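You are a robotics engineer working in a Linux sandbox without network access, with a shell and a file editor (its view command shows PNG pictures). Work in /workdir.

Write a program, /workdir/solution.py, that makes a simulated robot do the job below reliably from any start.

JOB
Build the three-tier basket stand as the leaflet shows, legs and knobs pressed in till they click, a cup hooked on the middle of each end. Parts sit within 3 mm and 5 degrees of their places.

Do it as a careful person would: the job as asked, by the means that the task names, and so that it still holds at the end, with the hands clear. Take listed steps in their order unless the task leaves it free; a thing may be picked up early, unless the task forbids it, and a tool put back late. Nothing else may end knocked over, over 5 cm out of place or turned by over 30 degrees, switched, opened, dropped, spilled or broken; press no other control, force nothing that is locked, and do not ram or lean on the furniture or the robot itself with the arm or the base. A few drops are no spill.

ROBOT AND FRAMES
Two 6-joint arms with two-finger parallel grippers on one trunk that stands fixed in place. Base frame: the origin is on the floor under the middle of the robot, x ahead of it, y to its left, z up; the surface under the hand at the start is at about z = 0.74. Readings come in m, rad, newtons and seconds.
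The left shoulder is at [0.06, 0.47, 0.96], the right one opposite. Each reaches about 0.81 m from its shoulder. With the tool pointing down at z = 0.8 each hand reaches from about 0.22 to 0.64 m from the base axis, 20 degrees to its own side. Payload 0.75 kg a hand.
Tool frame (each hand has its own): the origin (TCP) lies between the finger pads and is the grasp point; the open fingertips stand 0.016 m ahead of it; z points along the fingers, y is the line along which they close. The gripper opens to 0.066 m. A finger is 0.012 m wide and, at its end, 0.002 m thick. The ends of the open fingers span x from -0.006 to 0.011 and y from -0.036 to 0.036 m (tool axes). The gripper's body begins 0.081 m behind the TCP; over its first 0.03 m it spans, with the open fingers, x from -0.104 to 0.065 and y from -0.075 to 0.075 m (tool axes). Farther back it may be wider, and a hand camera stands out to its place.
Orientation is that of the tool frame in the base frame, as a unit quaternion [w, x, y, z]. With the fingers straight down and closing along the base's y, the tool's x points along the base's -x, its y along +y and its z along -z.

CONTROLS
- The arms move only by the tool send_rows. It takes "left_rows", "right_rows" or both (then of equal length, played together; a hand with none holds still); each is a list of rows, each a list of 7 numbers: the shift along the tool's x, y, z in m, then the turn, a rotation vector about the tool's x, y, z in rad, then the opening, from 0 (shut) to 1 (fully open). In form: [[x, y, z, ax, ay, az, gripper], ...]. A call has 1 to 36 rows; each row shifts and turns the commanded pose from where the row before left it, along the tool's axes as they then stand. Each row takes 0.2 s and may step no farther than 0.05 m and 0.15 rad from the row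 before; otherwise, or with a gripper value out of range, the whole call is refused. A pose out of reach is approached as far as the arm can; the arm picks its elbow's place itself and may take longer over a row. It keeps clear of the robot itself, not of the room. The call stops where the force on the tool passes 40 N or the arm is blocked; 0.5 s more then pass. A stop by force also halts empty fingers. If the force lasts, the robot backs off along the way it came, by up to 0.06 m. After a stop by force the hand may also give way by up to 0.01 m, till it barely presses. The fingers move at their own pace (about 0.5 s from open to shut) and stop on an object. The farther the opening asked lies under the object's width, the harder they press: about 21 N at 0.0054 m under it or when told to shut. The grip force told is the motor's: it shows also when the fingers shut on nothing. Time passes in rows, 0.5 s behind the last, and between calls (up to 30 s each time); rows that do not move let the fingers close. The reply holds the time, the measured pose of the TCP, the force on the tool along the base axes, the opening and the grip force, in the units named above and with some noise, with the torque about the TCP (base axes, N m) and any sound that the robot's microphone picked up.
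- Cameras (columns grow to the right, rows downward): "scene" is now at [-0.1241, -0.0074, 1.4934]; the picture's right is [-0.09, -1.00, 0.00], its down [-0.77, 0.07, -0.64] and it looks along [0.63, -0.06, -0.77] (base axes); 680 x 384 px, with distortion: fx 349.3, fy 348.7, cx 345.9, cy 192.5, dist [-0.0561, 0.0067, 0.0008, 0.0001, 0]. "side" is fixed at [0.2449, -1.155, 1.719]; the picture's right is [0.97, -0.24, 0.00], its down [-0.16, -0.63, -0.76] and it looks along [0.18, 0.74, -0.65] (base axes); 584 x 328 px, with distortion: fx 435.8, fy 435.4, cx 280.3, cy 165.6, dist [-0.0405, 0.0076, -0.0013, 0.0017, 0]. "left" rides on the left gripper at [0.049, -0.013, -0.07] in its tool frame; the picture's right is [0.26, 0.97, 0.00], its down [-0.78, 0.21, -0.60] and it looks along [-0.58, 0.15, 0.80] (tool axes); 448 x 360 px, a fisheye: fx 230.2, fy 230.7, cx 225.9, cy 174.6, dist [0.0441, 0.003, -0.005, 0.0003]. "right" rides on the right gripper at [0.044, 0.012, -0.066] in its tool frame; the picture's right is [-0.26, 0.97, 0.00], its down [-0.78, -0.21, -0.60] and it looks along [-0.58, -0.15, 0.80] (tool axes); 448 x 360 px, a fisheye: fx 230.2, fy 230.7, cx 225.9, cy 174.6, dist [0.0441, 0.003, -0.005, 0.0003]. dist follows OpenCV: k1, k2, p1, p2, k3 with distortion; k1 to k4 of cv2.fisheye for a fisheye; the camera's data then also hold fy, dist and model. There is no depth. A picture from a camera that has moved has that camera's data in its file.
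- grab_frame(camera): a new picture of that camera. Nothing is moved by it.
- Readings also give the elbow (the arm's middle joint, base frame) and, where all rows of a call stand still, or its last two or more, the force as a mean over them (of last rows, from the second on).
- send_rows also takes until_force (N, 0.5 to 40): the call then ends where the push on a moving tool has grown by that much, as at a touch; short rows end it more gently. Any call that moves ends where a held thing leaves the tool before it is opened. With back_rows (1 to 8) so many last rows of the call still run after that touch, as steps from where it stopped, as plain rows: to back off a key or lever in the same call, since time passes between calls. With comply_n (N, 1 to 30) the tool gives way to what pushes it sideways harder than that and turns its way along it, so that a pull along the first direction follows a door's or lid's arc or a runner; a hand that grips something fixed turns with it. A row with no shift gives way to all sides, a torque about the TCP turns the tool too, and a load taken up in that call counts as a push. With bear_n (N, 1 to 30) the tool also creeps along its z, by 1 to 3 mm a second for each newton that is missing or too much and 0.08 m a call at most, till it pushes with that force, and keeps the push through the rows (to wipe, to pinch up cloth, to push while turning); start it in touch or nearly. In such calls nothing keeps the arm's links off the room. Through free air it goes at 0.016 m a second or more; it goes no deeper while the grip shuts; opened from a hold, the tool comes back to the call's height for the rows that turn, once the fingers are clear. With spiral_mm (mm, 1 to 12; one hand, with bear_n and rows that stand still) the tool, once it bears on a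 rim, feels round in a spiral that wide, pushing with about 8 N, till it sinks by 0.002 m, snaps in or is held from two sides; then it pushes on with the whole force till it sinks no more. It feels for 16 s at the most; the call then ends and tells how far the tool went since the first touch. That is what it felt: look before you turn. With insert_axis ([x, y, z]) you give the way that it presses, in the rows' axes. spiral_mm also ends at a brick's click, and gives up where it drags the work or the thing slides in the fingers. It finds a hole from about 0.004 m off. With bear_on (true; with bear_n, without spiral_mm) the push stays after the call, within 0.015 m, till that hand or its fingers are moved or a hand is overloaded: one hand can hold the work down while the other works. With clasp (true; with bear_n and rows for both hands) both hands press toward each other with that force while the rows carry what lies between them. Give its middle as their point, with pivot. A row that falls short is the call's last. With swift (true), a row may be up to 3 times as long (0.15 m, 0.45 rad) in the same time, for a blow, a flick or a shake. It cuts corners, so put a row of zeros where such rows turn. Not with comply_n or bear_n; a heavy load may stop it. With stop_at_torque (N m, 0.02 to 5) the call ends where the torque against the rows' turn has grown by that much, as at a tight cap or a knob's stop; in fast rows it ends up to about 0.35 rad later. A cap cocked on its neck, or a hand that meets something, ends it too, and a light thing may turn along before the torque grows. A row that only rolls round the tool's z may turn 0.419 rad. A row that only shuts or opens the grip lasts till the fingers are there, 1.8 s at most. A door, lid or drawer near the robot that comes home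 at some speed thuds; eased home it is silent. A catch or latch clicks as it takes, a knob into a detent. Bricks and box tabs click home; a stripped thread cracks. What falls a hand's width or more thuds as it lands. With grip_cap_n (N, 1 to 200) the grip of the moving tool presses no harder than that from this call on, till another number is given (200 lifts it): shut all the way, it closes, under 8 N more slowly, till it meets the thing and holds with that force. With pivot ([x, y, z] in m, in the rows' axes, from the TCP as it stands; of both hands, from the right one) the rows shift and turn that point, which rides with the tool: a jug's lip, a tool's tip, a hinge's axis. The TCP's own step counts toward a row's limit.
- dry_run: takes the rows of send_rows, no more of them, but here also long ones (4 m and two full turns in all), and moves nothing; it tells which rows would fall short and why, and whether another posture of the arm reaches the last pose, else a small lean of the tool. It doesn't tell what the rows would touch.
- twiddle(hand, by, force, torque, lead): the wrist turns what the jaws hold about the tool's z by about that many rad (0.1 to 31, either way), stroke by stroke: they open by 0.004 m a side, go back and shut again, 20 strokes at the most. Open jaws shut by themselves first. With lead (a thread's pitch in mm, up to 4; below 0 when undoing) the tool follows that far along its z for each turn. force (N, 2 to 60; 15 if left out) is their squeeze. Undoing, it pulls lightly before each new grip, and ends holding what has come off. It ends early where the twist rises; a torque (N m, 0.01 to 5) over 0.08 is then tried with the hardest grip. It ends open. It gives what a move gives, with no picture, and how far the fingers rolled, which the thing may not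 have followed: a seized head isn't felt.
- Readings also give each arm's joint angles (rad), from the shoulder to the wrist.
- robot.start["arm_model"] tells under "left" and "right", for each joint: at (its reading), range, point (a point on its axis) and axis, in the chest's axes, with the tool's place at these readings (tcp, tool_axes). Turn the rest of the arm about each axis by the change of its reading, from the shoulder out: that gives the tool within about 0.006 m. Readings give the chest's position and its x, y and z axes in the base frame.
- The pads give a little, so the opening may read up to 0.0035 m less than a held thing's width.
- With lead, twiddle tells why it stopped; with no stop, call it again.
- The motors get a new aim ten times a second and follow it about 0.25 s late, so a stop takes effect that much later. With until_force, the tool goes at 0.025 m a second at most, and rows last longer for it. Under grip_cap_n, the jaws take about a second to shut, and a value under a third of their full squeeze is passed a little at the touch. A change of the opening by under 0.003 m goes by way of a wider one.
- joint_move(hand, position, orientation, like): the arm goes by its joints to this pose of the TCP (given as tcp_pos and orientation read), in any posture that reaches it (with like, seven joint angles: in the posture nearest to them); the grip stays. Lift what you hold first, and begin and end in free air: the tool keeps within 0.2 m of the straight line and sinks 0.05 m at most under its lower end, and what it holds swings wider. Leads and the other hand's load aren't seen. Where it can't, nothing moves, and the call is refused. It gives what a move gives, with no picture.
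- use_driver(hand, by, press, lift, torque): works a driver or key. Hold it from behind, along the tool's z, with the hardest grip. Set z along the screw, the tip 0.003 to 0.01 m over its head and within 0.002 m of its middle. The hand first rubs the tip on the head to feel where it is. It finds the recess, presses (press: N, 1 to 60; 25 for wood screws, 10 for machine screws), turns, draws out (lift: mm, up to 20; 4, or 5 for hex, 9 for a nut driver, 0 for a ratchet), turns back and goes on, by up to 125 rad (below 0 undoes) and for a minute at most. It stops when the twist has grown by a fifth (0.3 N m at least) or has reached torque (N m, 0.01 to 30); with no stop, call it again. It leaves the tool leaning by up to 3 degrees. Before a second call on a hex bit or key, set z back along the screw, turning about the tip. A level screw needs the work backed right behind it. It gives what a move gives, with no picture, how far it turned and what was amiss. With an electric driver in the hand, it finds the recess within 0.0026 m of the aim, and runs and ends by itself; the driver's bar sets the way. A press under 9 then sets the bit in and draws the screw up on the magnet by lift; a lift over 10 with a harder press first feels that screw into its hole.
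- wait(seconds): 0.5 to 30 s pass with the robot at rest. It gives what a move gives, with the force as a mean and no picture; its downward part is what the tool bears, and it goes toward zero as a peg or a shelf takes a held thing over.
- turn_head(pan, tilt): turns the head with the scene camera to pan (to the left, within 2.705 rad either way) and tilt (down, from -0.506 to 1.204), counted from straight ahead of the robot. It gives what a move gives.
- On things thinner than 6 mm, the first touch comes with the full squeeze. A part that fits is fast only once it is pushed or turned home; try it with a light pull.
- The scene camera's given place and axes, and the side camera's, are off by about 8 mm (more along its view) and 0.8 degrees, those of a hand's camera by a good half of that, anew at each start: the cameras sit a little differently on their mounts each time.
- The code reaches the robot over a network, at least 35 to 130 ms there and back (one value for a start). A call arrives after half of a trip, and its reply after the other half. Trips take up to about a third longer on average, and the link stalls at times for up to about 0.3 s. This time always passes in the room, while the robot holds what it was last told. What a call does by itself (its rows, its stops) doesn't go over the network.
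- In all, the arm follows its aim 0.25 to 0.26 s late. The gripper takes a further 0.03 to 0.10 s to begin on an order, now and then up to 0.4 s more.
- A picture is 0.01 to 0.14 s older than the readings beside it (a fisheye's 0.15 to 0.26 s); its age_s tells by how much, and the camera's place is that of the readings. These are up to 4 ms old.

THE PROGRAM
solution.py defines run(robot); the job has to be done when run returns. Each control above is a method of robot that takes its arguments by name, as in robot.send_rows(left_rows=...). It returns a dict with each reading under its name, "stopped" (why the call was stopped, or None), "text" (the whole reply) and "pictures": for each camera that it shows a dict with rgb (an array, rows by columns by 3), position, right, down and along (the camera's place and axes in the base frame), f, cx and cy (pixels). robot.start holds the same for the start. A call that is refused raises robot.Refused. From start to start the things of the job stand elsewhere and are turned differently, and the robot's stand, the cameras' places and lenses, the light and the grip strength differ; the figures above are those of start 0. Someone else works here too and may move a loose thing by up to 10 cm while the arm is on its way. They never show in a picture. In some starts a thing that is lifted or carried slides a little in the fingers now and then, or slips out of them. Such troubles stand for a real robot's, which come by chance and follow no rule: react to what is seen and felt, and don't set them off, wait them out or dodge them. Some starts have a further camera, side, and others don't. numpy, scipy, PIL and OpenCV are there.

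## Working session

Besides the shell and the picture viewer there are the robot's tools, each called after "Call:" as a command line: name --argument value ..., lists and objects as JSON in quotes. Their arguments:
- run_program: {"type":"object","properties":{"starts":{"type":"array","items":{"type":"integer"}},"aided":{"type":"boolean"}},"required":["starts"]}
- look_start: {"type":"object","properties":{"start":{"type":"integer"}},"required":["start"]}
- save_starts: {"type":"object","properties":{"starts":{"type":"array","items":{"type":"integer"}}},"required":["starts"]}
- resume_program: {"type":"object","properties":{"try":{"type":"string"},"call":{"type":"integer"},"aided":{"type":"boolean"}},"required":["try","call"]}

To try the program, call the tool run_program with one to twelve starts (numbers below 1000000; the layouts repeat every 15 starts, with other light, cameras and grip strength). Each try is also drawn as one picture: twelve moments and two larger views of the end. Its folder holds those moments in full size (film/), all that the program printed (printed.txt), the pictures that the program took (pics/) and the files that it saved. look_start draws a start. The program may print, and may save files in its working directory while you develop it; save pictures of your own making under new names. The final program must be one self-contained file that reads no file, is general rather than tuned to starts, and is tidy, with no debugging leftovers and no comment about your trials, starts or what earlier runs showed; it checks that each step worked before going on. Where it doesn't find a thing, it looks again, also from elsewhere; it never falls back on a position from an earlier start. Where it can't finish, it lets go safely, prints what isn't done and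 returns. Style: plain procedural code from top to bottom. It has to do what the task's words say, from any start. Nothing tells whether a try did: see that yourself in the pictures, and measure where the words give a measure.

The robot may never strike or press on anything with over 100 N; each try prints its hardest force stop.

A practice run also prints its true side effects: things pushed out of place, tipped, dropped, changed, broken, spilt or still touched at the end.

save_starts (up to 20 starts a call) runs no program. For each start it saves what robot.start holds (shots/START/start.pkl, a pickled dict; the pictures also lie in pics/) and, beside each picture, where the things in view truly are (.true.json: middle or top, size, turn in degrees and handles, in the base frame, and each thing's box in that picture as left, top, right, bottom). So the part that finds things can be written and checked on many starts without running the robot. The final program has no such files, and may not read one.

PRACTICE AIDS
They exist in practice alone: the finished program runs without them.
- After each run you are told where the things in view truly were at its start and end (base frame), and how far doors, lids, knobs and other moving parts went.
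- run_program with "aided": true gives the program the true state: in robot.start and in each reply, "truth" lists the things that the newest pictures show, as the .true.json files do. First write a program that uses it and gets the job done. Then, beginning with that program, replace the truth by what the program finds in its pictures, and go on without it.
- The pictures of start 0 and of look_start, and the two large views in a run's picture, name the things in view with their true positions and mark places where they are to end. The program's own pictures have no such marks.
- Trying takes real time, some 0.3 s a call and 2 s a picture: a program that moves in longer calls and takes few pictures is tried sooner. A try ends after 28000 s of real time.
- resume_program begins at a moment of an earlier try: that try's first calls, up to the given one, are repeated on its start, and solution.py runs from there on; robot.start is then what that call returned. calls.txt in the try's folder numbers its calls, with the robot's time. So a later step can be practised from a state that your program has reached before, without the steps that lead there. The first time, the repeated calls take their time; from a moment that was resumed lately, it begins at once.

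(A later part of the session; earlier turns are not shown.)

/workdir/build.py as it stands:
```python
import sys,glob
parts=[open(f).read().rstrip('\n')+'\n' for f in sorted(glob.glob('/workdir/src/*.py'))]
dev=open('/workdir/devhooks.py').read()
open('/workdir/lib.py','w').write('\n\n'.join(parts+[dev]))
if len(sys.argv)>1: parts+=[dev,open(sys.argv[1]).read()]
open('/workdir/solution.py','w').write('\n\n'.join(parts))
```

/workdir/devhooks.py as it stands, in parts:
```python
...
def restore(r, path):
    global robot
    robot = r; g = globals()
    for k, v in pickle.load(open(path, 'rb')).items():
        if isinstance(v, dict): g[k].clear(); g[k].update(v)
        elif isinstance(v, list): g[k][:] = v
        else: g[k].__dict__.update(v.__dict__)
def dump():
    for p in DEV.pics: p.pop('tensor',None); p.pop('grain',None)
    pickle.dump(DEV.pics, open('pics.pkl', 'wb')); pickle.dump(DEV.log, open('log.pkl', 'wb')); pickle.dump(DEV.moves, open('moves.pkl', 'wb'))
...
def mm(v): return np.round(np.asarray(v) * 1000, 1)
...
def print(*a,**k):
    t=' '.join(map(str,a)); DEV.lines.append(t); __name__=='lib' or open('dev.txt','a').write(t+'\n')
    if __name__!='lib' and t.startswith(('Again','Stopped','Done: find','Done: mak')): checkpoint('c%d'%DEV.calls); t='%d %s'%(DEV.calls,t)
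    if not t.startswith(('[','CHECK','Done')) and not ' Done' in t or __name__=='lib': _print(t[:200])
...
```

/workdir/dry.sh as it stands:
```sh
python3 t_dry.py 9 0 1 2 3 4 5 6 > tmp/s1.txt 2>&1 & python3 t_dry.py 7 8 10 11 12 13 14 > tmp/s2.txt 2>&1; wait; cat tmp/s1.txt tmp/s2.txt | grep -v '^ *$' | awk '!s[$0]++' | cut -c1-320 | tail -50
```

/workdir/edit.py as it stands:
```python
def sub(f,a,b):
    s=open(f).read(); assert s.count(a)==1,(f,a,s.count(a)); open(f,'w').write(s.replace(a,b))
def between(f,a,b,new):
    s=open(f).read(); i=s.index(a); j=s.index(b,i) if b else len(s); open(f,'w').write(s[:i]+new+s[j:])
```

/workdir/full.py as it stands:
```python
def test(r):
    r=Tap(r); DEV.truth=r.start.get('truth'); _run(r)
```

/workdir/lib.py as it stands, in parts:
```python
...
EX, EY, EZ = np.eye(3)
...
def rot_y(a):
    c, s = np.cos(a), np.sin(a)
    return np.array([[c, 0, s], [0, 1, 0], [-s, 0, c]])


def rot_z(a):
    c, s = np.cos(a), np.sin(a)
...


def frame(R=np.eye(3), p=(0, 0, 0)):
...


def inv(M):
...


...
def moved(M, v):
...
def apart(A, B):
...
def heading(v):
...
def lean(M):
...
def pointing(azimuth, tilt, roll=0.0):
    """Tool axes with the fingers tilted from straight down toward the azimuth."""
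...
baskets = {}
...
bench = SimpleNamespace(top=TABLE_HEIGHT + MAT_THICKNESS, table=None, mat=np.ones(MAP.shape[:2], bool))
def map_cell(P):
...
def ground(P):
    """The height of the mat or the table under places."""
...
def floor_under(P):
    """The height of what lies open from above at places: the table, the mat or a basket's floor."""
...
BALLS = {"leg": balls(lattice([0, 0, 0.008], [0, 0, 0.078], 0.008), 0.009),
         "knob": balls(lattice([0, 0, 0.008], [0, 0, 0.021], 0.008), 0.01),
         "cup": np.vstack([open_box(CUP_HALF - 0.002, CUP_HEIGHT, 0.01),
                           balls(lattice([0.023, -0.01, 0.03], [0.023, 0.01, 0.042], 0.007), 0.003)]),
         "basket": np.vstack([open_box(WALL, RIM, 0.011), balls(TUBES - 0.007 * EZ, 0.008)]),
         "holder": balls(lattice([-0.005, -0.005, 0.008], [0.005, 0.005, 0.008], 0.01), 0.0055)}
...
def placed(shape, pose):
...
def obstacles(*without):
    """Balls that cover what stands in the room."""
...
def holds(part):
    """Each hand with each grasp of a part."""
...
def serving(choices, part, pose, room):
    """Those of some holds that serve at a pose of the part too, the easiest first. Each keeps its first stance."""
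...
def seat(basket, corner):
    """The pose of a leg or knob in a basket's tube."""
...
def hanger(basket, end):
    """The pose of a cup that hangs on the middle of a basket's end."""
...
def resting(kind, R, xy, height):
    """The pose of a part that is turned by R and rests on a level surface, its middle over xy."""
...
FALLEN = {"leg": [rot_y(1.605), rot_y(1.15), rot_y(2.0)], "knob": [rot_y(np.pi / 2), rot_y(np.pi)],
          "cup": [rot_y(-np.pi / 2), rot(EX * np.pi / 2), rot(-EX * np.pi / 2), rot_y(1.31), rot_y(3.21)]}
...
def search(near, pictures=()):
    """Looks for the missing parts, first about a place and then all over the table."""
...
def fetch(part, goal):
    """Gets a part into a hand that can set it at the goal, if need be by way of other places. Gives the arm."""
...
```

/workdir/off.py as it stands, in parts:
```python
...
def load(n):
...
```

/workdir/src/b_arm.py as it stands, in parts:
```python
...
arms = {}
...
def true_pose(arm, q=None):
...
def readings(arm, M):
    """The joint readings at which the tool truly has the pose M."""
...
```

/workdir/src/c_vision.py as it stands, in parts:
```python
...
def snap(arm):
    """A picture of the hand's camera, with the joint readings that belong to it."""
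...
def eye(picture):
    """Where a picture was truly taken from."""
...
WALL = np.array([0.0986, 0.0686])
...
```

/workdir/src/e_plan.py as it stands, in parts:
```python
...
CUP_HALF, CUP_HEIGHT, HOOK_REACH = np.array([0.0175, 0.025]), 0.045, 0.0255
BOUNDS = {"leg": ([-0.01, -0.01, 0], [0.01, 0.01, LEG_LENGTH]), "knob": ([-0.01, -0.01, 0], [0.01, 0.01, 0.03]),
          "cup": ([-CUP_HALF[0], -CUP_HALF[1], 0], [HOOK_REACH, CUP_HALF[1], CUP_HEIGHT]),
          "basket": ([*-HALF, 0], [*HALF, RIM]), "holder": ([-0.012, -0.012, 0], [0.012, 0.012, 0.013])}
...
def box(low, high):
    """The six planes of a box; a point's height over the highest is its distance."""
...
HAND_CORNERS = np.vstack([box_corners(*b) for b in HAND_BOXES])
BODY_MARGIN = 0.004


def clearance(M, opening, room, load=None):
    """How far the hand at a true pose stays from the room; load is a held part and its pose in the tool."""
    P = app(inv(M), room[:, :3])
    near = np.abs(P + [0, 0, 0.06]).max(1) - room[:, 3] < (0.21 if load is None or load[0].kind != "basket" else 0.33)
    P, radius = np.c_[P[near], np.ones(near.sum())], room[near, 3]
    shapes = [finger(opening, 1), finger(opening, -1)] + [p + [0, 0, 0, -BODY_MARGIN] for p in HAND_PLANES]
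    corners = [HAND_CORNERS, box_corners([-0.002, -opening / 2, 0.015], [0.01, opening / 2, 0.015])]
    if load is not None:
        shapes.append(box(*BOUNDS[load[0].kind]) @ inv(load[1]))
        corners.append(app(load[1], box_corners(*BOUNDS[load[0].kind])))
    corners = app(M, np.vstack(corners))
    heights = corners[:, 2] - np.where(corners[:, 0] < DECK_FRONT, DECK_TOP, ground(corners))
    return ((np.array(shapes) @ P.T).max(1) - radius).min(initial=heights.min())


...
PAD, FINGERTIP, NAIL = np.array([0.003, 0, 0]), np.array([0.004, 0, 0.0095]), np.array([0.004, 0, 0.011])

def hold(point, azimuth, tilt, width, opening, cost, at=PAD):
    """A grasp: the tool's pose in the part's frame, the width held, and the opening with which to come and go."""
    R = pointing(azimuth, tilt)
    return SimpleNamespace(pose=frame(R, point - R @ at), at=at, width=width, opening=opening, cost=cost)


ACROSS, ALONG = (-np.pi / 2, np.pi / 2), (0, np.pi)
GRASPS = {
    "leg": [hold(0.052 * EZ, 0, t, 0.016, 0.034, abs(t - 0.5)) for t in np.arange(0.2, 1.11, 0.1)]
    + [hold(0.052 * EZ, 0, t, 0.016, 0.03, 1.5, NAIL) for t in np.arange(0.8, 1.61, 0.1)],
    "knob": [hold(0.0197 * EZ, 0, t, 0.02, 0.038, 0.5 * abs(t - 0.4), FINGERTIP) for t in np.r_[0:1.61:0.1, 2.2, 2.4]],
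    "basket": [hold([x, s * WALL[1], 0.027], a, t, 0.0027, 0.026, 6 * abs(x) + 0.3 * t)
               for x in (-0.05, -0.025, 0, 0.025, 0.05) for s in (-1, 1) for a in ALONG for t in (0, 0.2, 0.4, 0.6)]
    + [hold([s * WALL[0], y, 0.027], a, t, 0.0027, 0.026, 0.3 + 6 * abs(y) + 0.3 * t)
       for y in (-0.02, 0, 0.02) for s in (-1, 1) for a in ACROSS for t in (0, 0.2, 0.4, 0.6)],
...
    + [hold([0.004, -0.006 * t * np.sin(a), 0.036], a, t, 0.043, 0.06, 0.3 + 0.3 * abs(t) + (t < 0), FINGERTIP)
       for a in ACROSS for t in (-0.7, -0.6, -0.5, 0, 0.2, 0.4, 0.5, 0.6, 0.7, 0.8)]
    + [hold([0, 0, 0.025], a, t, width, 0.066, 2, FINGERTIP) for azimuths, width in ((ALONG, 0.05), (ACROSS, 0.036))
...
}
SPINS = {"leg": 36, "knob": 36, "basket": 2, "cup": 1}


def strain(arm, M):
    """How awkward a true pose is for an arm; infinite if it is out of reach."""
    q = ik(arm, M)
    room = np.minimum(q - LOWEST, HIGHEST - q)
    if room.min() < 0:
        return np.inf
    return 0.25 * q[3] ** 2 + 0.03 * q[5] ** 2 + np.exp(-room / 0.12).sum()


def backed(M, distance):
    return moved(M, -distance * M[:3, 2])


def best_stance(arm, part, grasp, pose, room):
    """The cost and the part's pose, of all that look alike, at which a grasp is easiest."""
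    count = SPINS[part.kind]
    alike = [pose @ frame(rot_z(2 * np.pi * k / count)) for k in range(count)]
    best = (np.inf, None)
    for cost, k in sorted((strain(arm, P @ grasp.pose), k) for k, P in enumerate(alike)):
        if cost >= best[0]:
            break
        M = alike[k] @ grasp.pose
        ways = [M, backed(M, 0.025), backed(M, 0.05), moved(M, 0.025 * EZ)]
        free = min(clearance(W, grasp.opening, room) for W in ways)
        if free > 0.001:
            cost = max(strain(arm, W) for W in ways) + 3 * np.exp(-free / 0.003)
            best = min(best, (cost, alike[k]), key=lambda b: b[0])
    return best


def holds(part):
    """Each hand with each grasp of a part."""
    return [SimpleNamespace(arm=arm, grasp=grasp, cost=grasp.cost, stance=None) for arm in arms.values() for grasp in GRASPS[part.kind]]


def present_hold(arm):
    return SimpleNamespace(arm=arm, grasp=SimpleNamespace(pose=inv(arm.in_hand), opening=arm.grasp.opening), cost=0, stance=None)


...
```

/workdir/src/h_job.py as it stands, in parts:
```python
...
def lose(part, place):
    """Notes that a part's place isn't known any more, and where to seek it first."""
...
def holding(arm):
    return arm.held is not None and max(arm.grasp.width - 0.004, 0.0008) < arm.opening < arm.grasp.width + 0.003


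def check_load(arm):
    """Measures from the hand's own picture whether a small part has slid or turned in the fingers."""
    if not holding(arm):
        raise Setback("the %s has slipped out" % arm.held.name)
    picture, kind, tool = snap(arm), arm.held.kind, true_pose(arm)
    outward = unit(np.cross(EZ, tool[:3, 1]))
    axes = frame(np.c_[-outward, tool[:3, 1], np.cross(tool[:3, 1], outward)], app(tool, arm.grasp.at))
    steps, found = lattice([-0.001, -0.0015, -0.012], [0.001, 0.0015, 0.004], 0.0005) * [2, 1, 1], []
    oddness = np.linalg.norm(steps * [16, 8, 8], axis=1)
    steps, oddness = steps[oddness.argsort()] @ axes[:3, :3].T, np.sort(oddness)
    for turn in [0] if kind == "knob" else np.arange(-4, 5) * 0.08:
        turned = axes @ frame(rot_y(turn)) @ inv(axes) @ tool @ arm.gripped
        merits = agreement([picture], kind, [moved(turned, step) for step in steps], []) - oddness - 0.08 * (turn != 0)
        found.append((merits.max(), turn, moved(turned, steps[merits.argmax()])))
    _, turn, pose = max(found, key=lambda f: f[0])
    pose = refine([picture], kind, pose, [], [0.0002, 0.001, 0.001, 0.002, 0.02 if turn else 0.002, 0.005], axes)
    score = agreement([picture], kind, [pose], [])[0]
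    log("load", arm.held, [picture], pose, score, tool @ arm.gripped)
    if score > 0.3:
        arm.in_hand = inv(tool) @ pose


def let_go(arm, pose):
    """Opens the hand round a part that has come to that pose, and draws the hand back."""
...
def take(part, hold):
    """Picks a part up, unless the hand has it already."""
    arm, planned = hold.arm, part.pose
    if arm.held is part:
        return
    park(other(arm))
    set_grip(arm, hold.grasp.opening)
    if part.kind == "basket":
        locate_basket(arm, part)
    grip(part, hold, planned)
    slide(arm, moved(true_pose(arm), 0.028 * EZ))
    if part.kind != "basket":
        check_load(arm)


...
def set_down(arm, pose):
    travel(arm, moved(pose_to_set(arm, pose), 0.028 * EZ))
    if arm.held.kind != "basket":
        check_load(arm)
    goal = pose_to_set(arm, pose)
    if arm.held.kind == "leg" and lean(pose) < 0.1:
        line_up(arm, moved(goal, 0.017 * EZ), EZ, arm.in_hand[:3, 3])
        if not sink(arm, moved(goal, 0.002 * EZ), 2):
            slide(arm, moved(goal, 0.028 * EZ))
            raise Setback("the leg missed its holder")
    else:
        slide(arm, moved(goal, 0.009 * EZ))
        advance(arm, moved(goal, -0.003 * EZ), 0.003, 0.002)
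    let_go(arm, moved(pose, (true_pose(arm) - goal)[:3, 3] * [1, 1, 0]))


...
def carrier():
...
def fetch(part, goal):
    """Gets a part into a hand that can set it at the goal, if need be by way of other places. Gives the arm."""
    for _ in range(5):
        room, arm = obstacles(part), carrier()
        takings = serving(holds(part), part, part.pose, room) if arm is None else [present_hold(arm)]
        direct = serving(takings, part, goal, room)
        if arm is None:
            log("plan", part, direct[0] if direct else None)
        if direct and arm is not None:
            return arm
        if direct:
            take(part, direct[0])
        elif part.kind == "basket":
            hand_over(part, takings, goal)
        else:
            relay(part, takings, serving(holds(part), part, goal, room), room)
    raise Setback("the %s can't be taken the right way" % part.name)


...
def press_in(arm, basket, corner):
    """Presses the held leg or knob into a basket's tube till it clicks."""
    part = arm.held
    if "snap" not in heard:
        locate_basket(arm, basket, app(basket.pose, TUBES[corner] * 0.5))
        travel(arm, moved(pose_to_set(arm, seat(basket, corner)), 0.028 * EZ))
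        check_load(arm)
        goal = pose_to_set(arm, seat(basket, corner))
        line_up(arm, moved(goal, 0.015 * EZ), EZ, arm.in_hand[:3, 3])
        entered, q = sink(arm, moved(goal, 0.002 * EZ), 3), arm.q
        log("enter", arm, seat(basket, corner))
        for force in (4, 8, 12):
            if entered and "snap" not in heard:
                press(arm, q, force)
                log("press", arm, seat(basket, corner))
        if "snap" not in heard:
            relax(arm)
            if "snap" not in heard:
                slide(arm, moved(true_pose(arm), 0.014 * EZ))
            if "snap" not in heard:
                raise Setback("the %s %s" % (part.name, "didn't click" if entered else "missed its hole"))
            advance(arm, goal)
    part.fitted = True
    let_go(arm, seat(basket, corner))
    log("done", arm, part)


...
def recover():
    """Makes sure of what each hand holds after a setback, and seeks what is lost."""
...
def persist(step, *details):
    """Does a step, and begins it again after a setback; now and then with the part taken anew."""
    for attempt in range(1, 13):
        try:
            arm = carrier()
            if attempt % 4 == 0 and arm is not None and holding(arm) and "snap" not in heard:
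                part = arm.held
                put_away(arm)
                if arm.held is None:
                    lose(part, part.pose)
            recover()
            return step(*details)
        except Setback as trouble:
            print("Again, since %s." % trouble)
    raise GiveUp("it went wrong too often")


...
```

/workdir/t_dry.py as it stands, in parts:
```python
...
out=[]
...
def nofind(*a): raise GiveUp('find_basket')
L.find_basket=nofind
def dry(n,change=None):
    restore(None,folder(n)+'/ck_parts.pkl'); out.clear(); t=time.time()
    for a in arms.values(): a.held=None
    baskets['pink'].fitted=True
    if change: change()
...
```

```bash
cd /workdir; python3 - <<'E'
from edit import *
sub('t_dry.py',"L.find_basket=nofind","L.find_basket=nofind\ndef search(*a):\n    for p in parts:\n        if p.pose is None: p.pose=p.last\nL.search=search")
E
time bash dry.sh
```

```text
9 39s l:R0.6/0.2 l:R1.7/0.8 l:R0.3/0.4 l:L3.2/0.9 b:- >L0.4[31  0 88] l:R0.3/0.4 l:- >L2.3[41 -8 75] l:R0.6/0.7 l:R0.2/0.4 l:L0.8/0.7 b:R0.3/0.0 k:R2.1/0.8 k:R1.5/0.8 k:R0.7/0.4 k:R1.7/0.8 c:R1.5/0.7 
   Again, since the right hand finds no free way.
 c:R1.5/0.7 
   Stopped, since it went wrong too often. Not done: the first cup, the second cup.
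0 37s >R1.2[35  8 75] l:R0.5/0.2 l:R1.5/0.7 l:R0.3/0.3 l:L1.2/0.4 b:L2.1/0.6 l:L0.8/0.7 l:R0.2/0.5 l:L0.1/0.5 l:R0.2/0.4 b:R0.3/0.0 k:R1.4/0.8 k:L1.3/0.8 k:R0.6/0.4 k:R0.5/0.4 c:R0.5/0.0 
 c:R0.5/0.0 
1 36s l:R0.4/0.4 l:R1.5/0.8 l:R0.5/0.2 l:L1.3/0.3 b:R1.0/0.4 l:L0.9/0.7 l:R0.2/0.5 l:L0.1/0.5 l:R0.2/0.4 b:R0.4/0.0 k:L1.9/0.8 k:R1.8/0.6 k:R1.3/0.4 k:R2.0/0.5 c:- >L0.2[54 34 74] c:L1.1/0.8 
   Again, since the left hand finds no free way.
 c:L1.5/0.6 
2 33s l:R0.5/0.2 l:R1.7/0.8 l:R0.3/0.3 l:L1.6/0.4 b:R0.6/0.4 l:R0.2/0.5 l:L0.9/0.8 l:R0.2/0.4 l:L0.1/0.5 b:R0.3/0.0 k:L1.4/0.9 k:R1.7/0.8 k:R1.3/0.8 k:R1.0/0.0 c:L1.7/0.8 
 c:L1.5/0.8 
3 37s >R1.8[ 35 -19  75] l:R0.4/0.5 l:L1.6/0.7 l:R0.5/0.2 l:L0.7/0.3 b:L0.9/0.4 l:L0.5/0.6 l:R0.3/0.4 l:L0.2/0.5 l:R0.2/0.4 b:R0.3/0.2 k:L1.4/0.7 k:R0.8/0.4 k:L1.2/0.4 k:R0.5/0.4 c:- >L0.8[56 39 74] c:L0.9/0.4 
 c:L1.1/0.4 
4 35s l:R0.4/0.3 l:R0.3/0.5 l:R0.5/0.2 l:L1.2/0.4 b:R0.5/0.4 l:L1.1/0.8 l:R0.3/0.5 l:L0.2/0.5 l:R0.3/0.3 b:R0.2/0.0 k:L1.3/0.8 k:R0.5/0.2 k:R0.6/0.2 k:R1.4/0.7 c:- >L0.3[52 29 74] c:L1.1/0.8 
 c:L1.4/0.6 
5 33s l:R0.8/0.3 l:L0.8/0.5 l:R0.3/0.4 l:L0.5/0.2 b:L0.7/0.0 l:L0.2/0.5 l:R0.2/0.5 l:L0.2/0.4 l:R0.2/0.4 b:R0.6/0.4 k:L1.2/0.8 k:R1.2/0.8 k:L0.7/0.4 k:R0.7/0.4 c:- >L0.8[56 43 74] c:L0.5/0.4 
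 c:L0.7/0.4 
6 33s l:R0.4/0.4 l:L1.0/0.3 l:R0.4/0.2 l:L0.5/0.2 b:L0.6/0.4 l:L0.3/0.5 l:R0.3/0.5 l:L0.2/0.4 l:R0.3/0.4 b:R0.4/0.0 k:R0.6/0.3 k:L0.8/0.5 k:R0.6/0.0 k:L1.6/0.9 c:R0.5/0.0 
7 55s >L0.6[48 18 75] l:R0.6/0.5 l:L0.9/0.5 l:R0.5/0.2 l:L0.5/0.2 b:L0.5/0.4 l:R0.2/0.5 l:L0.5/0.5 l:R0.2/0.4 l:L0.2/0.4 b:R0.6/0.4 k:L0.8/0.6 k:- >L1.9[35 12 75] k:R0.9/0.6 k:L0.7/0.4 k:R0.6/0.4 c:L0.7/0.4 
8 36s l:R0.4/0.3 l:R0.3/0.5 l:R0.5/0.2 l:L1.4/0.4 b:R1.0/0.4 l:L1.2/0.8 l:R0.3/0.5 l:L0.2/0.5 l:R0.3/0.3 b:R0.2/0.0 k:L1.5/0.8 k:R2.0/0.7 k:R1.6/0.8 k:R0.7/0.1 c:L1.1/0.8 
10 37s l:R0.4/0.4 l:R1.7/0.8 l:R0.5/0.2 l:L1.4/0.3 b:L1.3/0.6 l:L1.1/0.7 l:R0.3/0.5 l:L0.1/0.5 l:R0.2/0.4 b:R0.3/0.0 k:L1.3/0.8 k:R1.2/0.8 k:R0.6/0.5 k:R0.9/0.1 c:- >L0.2[46 21 75] c:L1.1/0.8 
11 32s l:R0.5/0.2 l:R1.5/0.8 l:R0.3/0.3 l:L1.4/0.3 b:R0.9/0.4 l:R0.2/0.5 l:L1.3/0.8 l:R0.2/0.4 l:L0.2/0.5 b:R0.3/0.2 k:L1.3/0.8 k:R0.5/0.3 k:R0.7/0.4 k:R0.6/0.3 c:L1.7/0.7 
 c:L1.8/0.7 
12 33s l:R0.4/0.4 l:R1.5/0.8 l:R0.5/0.2 l:L1.2/0.3 b:R0.9/0.4 l:L0.9/0.7 l:R0.3/0.5 l:L0.1/0.5 l:R0.2/0.4 b:R0.3/0.0 k:R2.7/0.9 k:R1.3/0.8 k:R1.3/0.8 k:R1.2/0.6 c:L1.1/0.8 
13 33s l:R0.4/0.4 l:L0.8/0.3 l:R0.4/0.2 l:L0.5/0.2 b:L0.6/0.4 l:L0.5/0.4 l:R0.3/0.5 l:L0.2/0.4 l:R0.3/0.4 b:R0.3/0.2 k:L1.3/0.8 k:R0.9/0.3 k:R0.7/0.4 k:R0.8/0.2 c:L1.4/0.6 
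 c:L0.9/0.4 
14 37s >R0.8[ 56 -55  74] l:R0.4/0.4 l:R1.5/0.8 l:R0.5/0.2 l:L1.3/0.4 b:L1.2/0.6 l:L0.9/0.7 l:R0.3/0.5 l:L0.1/0.5 l:R0.2/0.4 b:R0.3/0.0 k:R0.6/0.3 k:L1.3/0.8 k:R0.7/0.0 k:R0.6/0.4 c:R0.6/0.4 
 c:R0.6/0.0 
real	4m42.394s
user	9m2.955s
sys	0m0.123s
```

```bash
cd /workdir; python3 - <<'E'
from edit import *
sub('src/e_plan.py','''        shapes.append(box(*BOUNDS[load[0].kind]) @ inv(load[1]))
''','''        shapes += [box(*bounds) @ inv(load[1]) for bounds in (CUP_BOXES if load[0].kind == "cup" else [BOUNDS[load[0].kind]])]
''')
sub('src/e_plan.py','''BODY_MARGIN = 0.004
''','''BODY_MARGIN = 0.004
CUP_BOXES = [([*-CUP_HALF, 0], [*CUP_HALF, CUP_HEIGHT]), ([0, -0.014, 0.03], [HOOK_REACH, 0.014, CUP_HEIGHT])]
''')
E
python3 build.py full.py; time bash dry.sh | cut -c1-20,150-
```

```text
9 30s l:R0.6/0.2 l:R.1/0.8 k:R1.5/0.8 k:R0.7/0.4 k:R1.7/0.8 c:R1.5/0.7 c:R1.1/0.6
0 31s >R1.2[35  8 75/0.8 k:R0.6/0.4 k:R0.5/0.4 c:R0.5/0.0 c:- >L0.6[54 34 74] c:L1.1/0.8
1 29s l:R0.4/0.4 l:Rk:R2.0/0.5 c:- >L0.2[54 34 74] c:L1.1/0.8 c:R0.5/0.0
2 27s l:R0.5/0.2 l:Rk:R1.0/0.0 c:L1.7/0.8 c:R1.4/0.4
3 32s >R1.8[ 35 -19 0.8/0.4 k:L1.2/0.4 k:R0.5/0.4 c:- >L0.8[56 39 74] c:L0.9/0.4 c:R0.6/0.2
4 30s l:R0.4/0.3 l:Rk:R1.4/0.7 c:- >L0.3[52 29 74] c:L1.1/0.8 c:R0.6/0.0
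5 29s l:R0.8/0.3 l:Lk:R0.7/0.4 c:- >L0.8[56 43 74] c:L0.5/0.4 c:R0.6/0.4
6 28s l:R0.4/0.4 l:Lk:L1.6/0.9 c:R0.5/0.0 c:L0.7/0.4
7 47s >L0.6[48 18 751.9[35 12 75] k:R0.9/0.6 k:L0.7/0.4 k:R0.6/0.4 c:L0.7/0.4 c:R0.6/0.2
8 28s l:R0.4/0.3 l:Rk:R0.7/0.1 c:L1.1/0.8 c:R0.4/0.0
10 31s l:R0.4/0.4 l: k:R0.9/0.1 c:- >L0.2[46 21 75] c:L1.1/0.8 c:- >R1.1[ 50 -42  75] c:R0.5/0.2
11 27s l:R0.5/0.2 l: k:R0.6/0.3 c:L1.7/0.7 c:R0.6/0.0
12 29s l:R0.4/0.4 l: k:R1.2/0.6 c:L1.1/0.8 c:R0.5/0.2
13 29s l:R0.4/0.4 l: k:R0.8/0.2 c:L1.4/0.6 c:R1.5/0.2
14 32s >R0.8[ 56 -55L1.3/0.8 k:R0.7/0.0 k:R0.6/0.4 c:R0.6/0.4 c:L1.4/0.7
real	3m56.371s
user	7m37.155s
sys	0m0.135s
```

```bash
cd /workdir; grep -E "found knob|plan knob" runs/032_start17/dev.txt | tail -4 | cut -c1-150; cat > t_mc.py <<'E'
from t_dry import *
import t_dry
kind=sys.argv[1]; rng=np.random.default_rng(int(sys.argv[2])); bad=[]
def trial(s,k):
    restore(None,'runs/032_start%d/ck_%s.pkl'%(s,{'knob':'basket3','cup':'knob4','leg':'basket2'}[kind])); out.clear()
    for a in arms.values(): a.held=None; a.q=readings(a,frame(pointing(a.side*0.3,0),[0.33,-a.side*0.45,1.05]))
    part=rng.choice([p for p in parts if p.kind==kind and not p.fitted]); old=part.pose; room=obstacles(part)
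    while True:
        xy=old[:2,3]+rng.uniform(.03,.1)*rot_z(rng.uniform(0,7))[:2,0]
        R=rot_z(rng.uniform(0,7))@(np.eye(3) if kind=='cup' and len(sys.argv)<5 else FALLEN[kind][rng.integers(4) if kind=='cup' else 0])
        pose=resting(kind,R,xy,ground(xy)); own=placed(BALLS[kind],pose)
        if bench.table[map_cell(xy)] and xy[0]>.26 and floor_under(xy)==ground(xy) and (np.linalg.norm(own[:,None,:3]-room[:,:3],axis=2)-own[:,None,3]-room[:,3]).min()>0.001: break
    part.pose=pose; b=baskets['yellow' if kind=='leg' else 'green']
    goal=min([hanger(b,e) for e in(-1,1)] if kind=='cup' else [seat(b,c) for c in range(4)],key=lambda g:apart(g,old)); t=time.time()
    try: fetch(part,goal); res='ok'
    except (GiveUp,Setback) as e:
        res='FAIL '+str(e)[:25]+' takings %d'%len(serving(holds(part),part,pose,room)); bad.append((s,pose,[p is part for p in parts].index(True)))
    near=(np.linalg.norm(own[:,None,:3]-room[:,:3],axis=2)-own[:,None,3]-room[:,3]).min()
    if res!='ok' or time.time()-t>20: print(s,mm(xy).round(),'yaw %.1f gap %.0f'%(heading(R[:,2]),near*1000),res,' '.join(out),'%.0fs'%(time.time()-t),flush=True)
n=int(sys.argv[3])
for k in range(n): trial([15,16,18,19,20,21,22,23,24,25][k%10],k)
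print('failed',len(bad),'of',n); pickle.dump(bad,open('tmp/bad_%s%s.pkl'%(kind,sys.argv[2]),'wb'))
E
time (python3 t_mc.py knob 1 50 > tmp/m1.txt 2>&1 & python3 t_mc.py cup 1 50 > tmp/m2.txt 2>&1; wait); cat tmp/m1.txt tmp/m2.txt
```

```text
[403] plan knob at [489.2  45.6 749.3] left cost 1.40 tilt 0.9
[416] found knob 0.67[576. 115. 758.]/88 0.50[558. 105. 745.]/0 0.45x[ 398. -166.  746.]/0 0.32[ 533. -172.  943.]/0
[424] found knob 0.64[575. 115. 758.]/89 0.64[575. 115. 758.]/89 0.25[556. 105. 749.]/0
[424] plan knob at [575.1 115.  758.1] NONE
15 [ 331. -109.] yaw 2.3 gap 6 FAIL no hand can bring the kno takings 0 k:- 1s
16 [ 403. -185.] yaw 2.0 gap 15 FAIL no hand can bring the kno takings 0 k:- 1s
19 [360. -37.] yaw 0.6 gap 19 FAIL no hand can bring the kno takings 0 k:- 1s
20 [ 602. -149.] yaw -3.0 gap 8 FAIL no hand can bring the kno takings 0 k:- 1s
21 [450.  68.] yaw -1.8 gap 15 FAIL no hand can bring the kno takings 0 k:- 1s
23 [538. -37.] yaw 0.5 gap 8 FAIL no hand can bring the kno takings 0 k:- 1s
25 [ 542. -236.] yaw -1.6 gap 11 FAIL no hand can bring the kno takings 0 k:- 1s
18 [361. 124.] yaw 2.4 gap 37 FAIL no hand can bring the kno takings 0 k:- 1s
23 [ 283. -252.] yaw 2.6 gap 8 FAIL no hand can bring the kno takings 0 k:- 1s
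25 [ 439. -289.] yaw 0.5 gap 72 FAIL no hand can bring the kno takings 0 k:- 1s
18 [ 386. -126.] yaw -1.1 gap 11 FAIL no hand can bring the kno takings 0 k:- 1s
19 [ 351. -194.] yaw -2.6 gap 17 FAIL no hand can bring the kno takings 0 k:- 1s
21 [495. 149.] yaw 2.7 gap 1 FAIL no hand can bring the kno takings 0 k:- 1s
23 [504. -35.] yaw 3.1 gap 5 FAIL no hand can bring the kno takings 0 k:- 1s
24 [425. -63.] yaw -0.3 gap 3 FAIL no hand can bring the kno takings 0 k:- 1s
15 [382.  22.] yaw 0.5 gap 32 FAIL no hand can bring the kno takings 0 k:- 1s
16 [ 272. -164.] yaw -0.9 gap 62 FAIL no hand can bring the kno takings 0 k:- 1s
20 [ 476. -152.] yaw 1.0 gap 31 FAIL no hand can bring the kno takings 0 k:- 1s
22 [405. 143.] yaw -2.5 gap 43 FAIL no hand can bring the kno takings 0 k:- 1s
23 [ 342. -136.] yaw 0.4 gap 3 FAIL no hand can bring the kno takings 0 k:- 1s
24 [479. -44.] yaw 2.5 gap 11 FAIL no hand can bring the kno takings 0 k:- 1s
16 [ 316. -174.] yaw 0.2 gap 16 FAIL no hand can bring the kno takings 0 k:- 1s
19 [ 367. -104.] yaw 1.5 gap 11 FAIL no hand can bring the kno takings 0 k:- 1s
21 [589. 100.] yaw 0.4 gap 21 FAIL no hand can bring the kno takings 0 k:- 1s
22 [369.  -9.] yaw 0.2 gap 4 FAIL no hand can bring the kno takings 0 k:- 1s
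23 [ 348. -221.] yaw 0.1 gap 10 FAIL no hand can bring the kno takings 0 k:- 1s
24 [490.   4.] yaw 0.2 gap 4 FAIL no hand can bring the kno takings 0 k:- 1s
failed 27 of 50
18 [745. 364.] yaw 0.0 gap 186 FAIL no hand can bring the cup takings 0 c:- 0s
failed 1 of 50
real	1m16.971s
user	1m49.125s
sys	0m0.572s
```

```bash
cd /workdir; python3 - <<'E'
from edit import *
between('src/e_plan.py','def hold(point','def strain','''def hold(point, azimuth, tilt, width, opening, cost, at=PAD):
    """A grasp: the tool's pose in the part's frame, the width held, and the opening with which to come and go."""
    R = pointing(azimuth, tilt)
    return SimpleNamespace(pose=frame(R, point - R @ at), at=at, width=width, opening=opening, cost=cost, rough=False)


def rough_hold(azimuth, tilt):
    """A grasp askew of a lying knob, good only for carrying it into the open."""
    askew = abs(np.sin(azimuth))
    grasp = hold(np.array([0.0197 - 0.0047 * askew ** 3, 0, 0.001]), azimuth, tilt, 0.02 + 0.01 * askew, 0.032 + 0.012 * askew,
                 1 + 0.5 * abs(np.sin(2 * azimuth)), NAIL)
    grasp.pose, grasp.rough = frame(rot_y(-np.pi / 2)) @ grasp.pose, True
    return grasp


ACROSS, ALONG = (-np.pi / 2, np.pi / 2), (0, np.pi)
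GRASPS = {
    "leg": [hold(0.052 * EZ, 0, t, 0.016, 0.034, abs(t - 0.5)) for t in np.arange(0.2, 1.11, 0.1)]
    + [hold(0.052 * EZ, 0, t, 0.016, 0.03, 1.5, NAIL) for t in np.arange(0.8, 1.61, 0.1)],
    "knob": [hold(0.0197 * EZ, 0, t, 0.02, 0.038, 0.5 * abs(t - 0.4), FINGERTIP) for t in np.arange(0, 1.61, 0.1)]
    + [hold(0.0197 * EZ, 0, t, 0.02, 0.034, 1.2, FINGERTIP) for t in (-1.5, -1.3, -1.1, -0.9, -0.7)]
    + [rough_hold(a, t) for a in np.arange(16) * np.pi / 8 for t in (0, 0.35, 0.65, 0.8, 0.95)],
    "basket": [hold([x, s * WALL[1], 0.027], a, t, 0.0027, 0.026, 6 * abs(x) + 0.3 * t)
               for x in (-0.05, -0.025, 0, 0.025, 0.05) for s in (-1, 1) for a in ALONG for t in (0, 0.2, 0.4, 0.6)]
    + [hold([s * WALL[0], y, 0.027], a, t, 0.0027, 0.026, 0.3 + 6 * abs(y) + 0.3 * t)
       for y in (-0.02, 0, 0.02) for s in (-1, 1) for a in ACROSS for t in (0, 0.2, 0.4, 0.6)],
    "cup": [hold([-0.004 * t * np.cos(a), 0, 0.033], a, t, 0.05, 0.066, 0.3 * t) for a in ALONG for t in (0, 0.2, 0.4, 0.6, 0.8, 0.95, 1.1)]
    + [hold([0.004, -0.006 * t * np.sin(a), 0.036], a, t, 0.043, 0.06, 0.3 + 0.3 * abs(t) + (t < 0), FINGERTIP)
       for a in ACROSS for t in (-0.7, -0.6, -0.5, 0, 0.2, 0.4, 0.5, 0.6, 0.7, 0.8, 0.95, 1.1)]
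    + [hold([0, 0, 0.025], a, t, width, 0.066, 2, FINGERTIP) for azimuths, width in ((ALONG, 0.05), (ACROSS, 0.036))
       for a in azimuths for t in (1.0, 1.3, 1.45, 1.6, 2.0, 2.4)],
}
SPINS = {"leg": 36, "knob": 36, "basket": 2, "cup": 1}


''')
between('src/e_plan.py','def best_stance','def holds(','''def best_stance(arm, part, grasp, pose, room):
    """The cost and the part's pose, of all that look alike, at which a grasp is easiest."""
    count, best = SPINS[part.kind], (np.inf, None)
    if grasp.rough and lean(pose) < 0.5:
        return best
    alike = pose @ np.array([frame(rot_z(2 * np.pi * k / count)) for k in range(count)])
    tools = alike @ grasp.pose
    upright = np.flatnonzero((tools[:, 2, 2] < 0.1) & (abs(tools[:, 2, 1]) < 0.5))
    for cost, k in sorted((strain(arm, tools[k]) + 3 * abs(tools[k, 2, 1]), k) for k in upright):
        if cost >= best[0]:
            break
        M = tools[k]
        ways = [M, backed(M, 0.025), backed(M, 0.05), moved(M, 0.025 * EZ)]
        if clearance(M, grasp.opening, room) > 0.001:
            free = min(clearance(W, grasp.opening, room) for W in ways)
            cost = max(strain(arm, W) for W in ways) + 3 * abs(M[2, 1]) + 3 * np.exp(-free / 0.003)
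            if free > 0.001 and cost < best[0]:
                best = cost, alike[k]
    return best


''')
sub('src/e_plan.py','''    return SimpleNamespace(arm=arm, grasp=SimpleNamespace(pose=inv(arm.in_hand), opening=arm.grasp.opening), cost=0, stance=None)''',
'''    grasp = SimpleNamespace(pose=inv(arm.in_hand), opening=arm.grasp.opening, rough=arm.grasp.rough)
    return SimpleNamespace(arm=arm, grasp=grasp, cost=0, stance=None)''')
sub('src/h_job.py','''    return arm.held is not None and max(arm.grasp.width - 0.004, 0.0008) < arm.opening < arm.grasp.width + 0.003''',
'''    if arm.held is None:
        return False
    return (0.009 if arm.grasp.rough else max(arm.grasp.width - 0.004, 0.0008)) < arm.opening < arm.grasp.width + 0.003''')
sub('src/h_job.py','''    picture, kind, tool = snap(arm), arm.held.kind, true_pose(arm)
''','''    if arm.held.kind == "basket" or arm.grasp.rough:
        return
    picture, kind, tool = snap(arm), arm.held.kind, true_pose(arm)
''')
sub('src/h_job.py','''    if part.kind != "basket":
        check_load(arm)
''','''    check_load(arm)
''')
sub('src/h_job.py','''    if arm.held.kind != "basket":
        check_load(arm)
''','''    check_load(arm)
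''')
sub('src/h_job.py','''    let_go(arm, moved(pose, (true_pose(arm) - goal)[:3, 3] * [1, 1, 0]))
''','''    part = arm.held
    let_go(arm, moved(pose, (true_pose(arm) - goal)[:3, 3] * [1, 1, 0]))
    if lean(pose) > 0.5:
        lose(part, pose)
''')
sub('src/h_job.py','''    for _ in range(5):
        room, arm = obstacles(part), carrier()
''','''    for _ in range(5):
        recover()
        room, arm = obstacles(part), carrier()
''')
sub('t_mc.py',"if res!='ok' or time.time()-t>20","if res!='ok' or time.time()-t>30")
E
python3 build.py full.py;  time (python3 t_mc.py knob 1 50 > tmp/m1.txt 2>&1 & python3 t_mc.py knob 2 50 > tmp/m2.txt 2>&1; wait); cat tmp/m1.txt tmp/m2.txt
```

```text
20 [ 602. -149.] yaw -3.0 gap 8 FAIL no hand can bring the kno takings 0 k:- 1s
23 [538. -37.] yaw 0.5 gap 8 FAIL no hand can bring the kno takings 0 k:- 1s
25 [ 542. -236.] yaw -1.6 gap 11 FAIL no hand can bring the kno takings 0 k:- 1s
23 [ 283. -252.] yaw 2.6 gap 8 FAIL the right hand finds no f takings 9 k:- >R2.2[ 32 -33  76] 6s
19 [ 351. -194.] yaw -2.6 gap 17 FAIL no hand can bring the kno takings 0 k:- 1s
16 [ 272. -164.] yaw -0.9 gap 62 FAIL no hand can bring the kno takings 0 k:- 1s
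23 [ 342. -136.] yaw 0.4 gap 3 FAIL no hand can bring the kno takings 0 k:- 2s
24 [479. -44.] yaw 2.5 gap 11 FAIL no hand can bring the kno takings 0 k:- 1s
22 [369.  -9.] yaw 0.2 gap 4 FAIL no hand can bring the kno takings 0 k:- 2s
23 [ 348. -221.] yaw 0.1 gap 10 FAIL no hand can bring the kno takings 0 k:- 1s
24 [490.   4.] yaw 0.2 gap 4 FAIL no hand can bring the kno takings 0 k:- 1s
failed 11 of 50
24 [517.  -4.] yaw 0.5 gap 20 FAIL no hand can bring the kno takings 0 k:- 1s
23 [ 367. -140.] yaw 2.0 gap 3 FAIL no hand can bring the kno takings 0 k:- 1s
failed 2 of 50
real	2m48.751s
user	5m32.658s
sys	0m0.182s
```

```bash
cd /workdir; ls; wc -l src/*.py
```

```text
__pycache__
an1.py
build.py
dev.py
devhooks.py
dry.sh
edit.py
exp1.py
exp10.py
exp11.py
exp12.py
exp13.py
exp14.py
exp15.py
exp2.py
exp3.py
exp4.py
exp5.py
exp6.py
exp7.py
exp8.py
exp9.py
full.py
kin.py
lib.py
mont.py
off.py
old
pics
runs
shots
solution.py
src
start0
t1.py
t2.py
t3.py
t4.py
t5.py
t6.py
t7.py
t8.py
t9.py
t_dry.py
t_mc.py
t_survey.py
tmp
vis.py
  100 src/a_geometry.py
  286 src/b_arm.py
  210 src/c_vision.py
   71 src/d_calib.py
  297 src/e_plan.py
  139 src/f_small.py
  432 src/g_look.py
  521 src/h_job.py
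 2056 total
```

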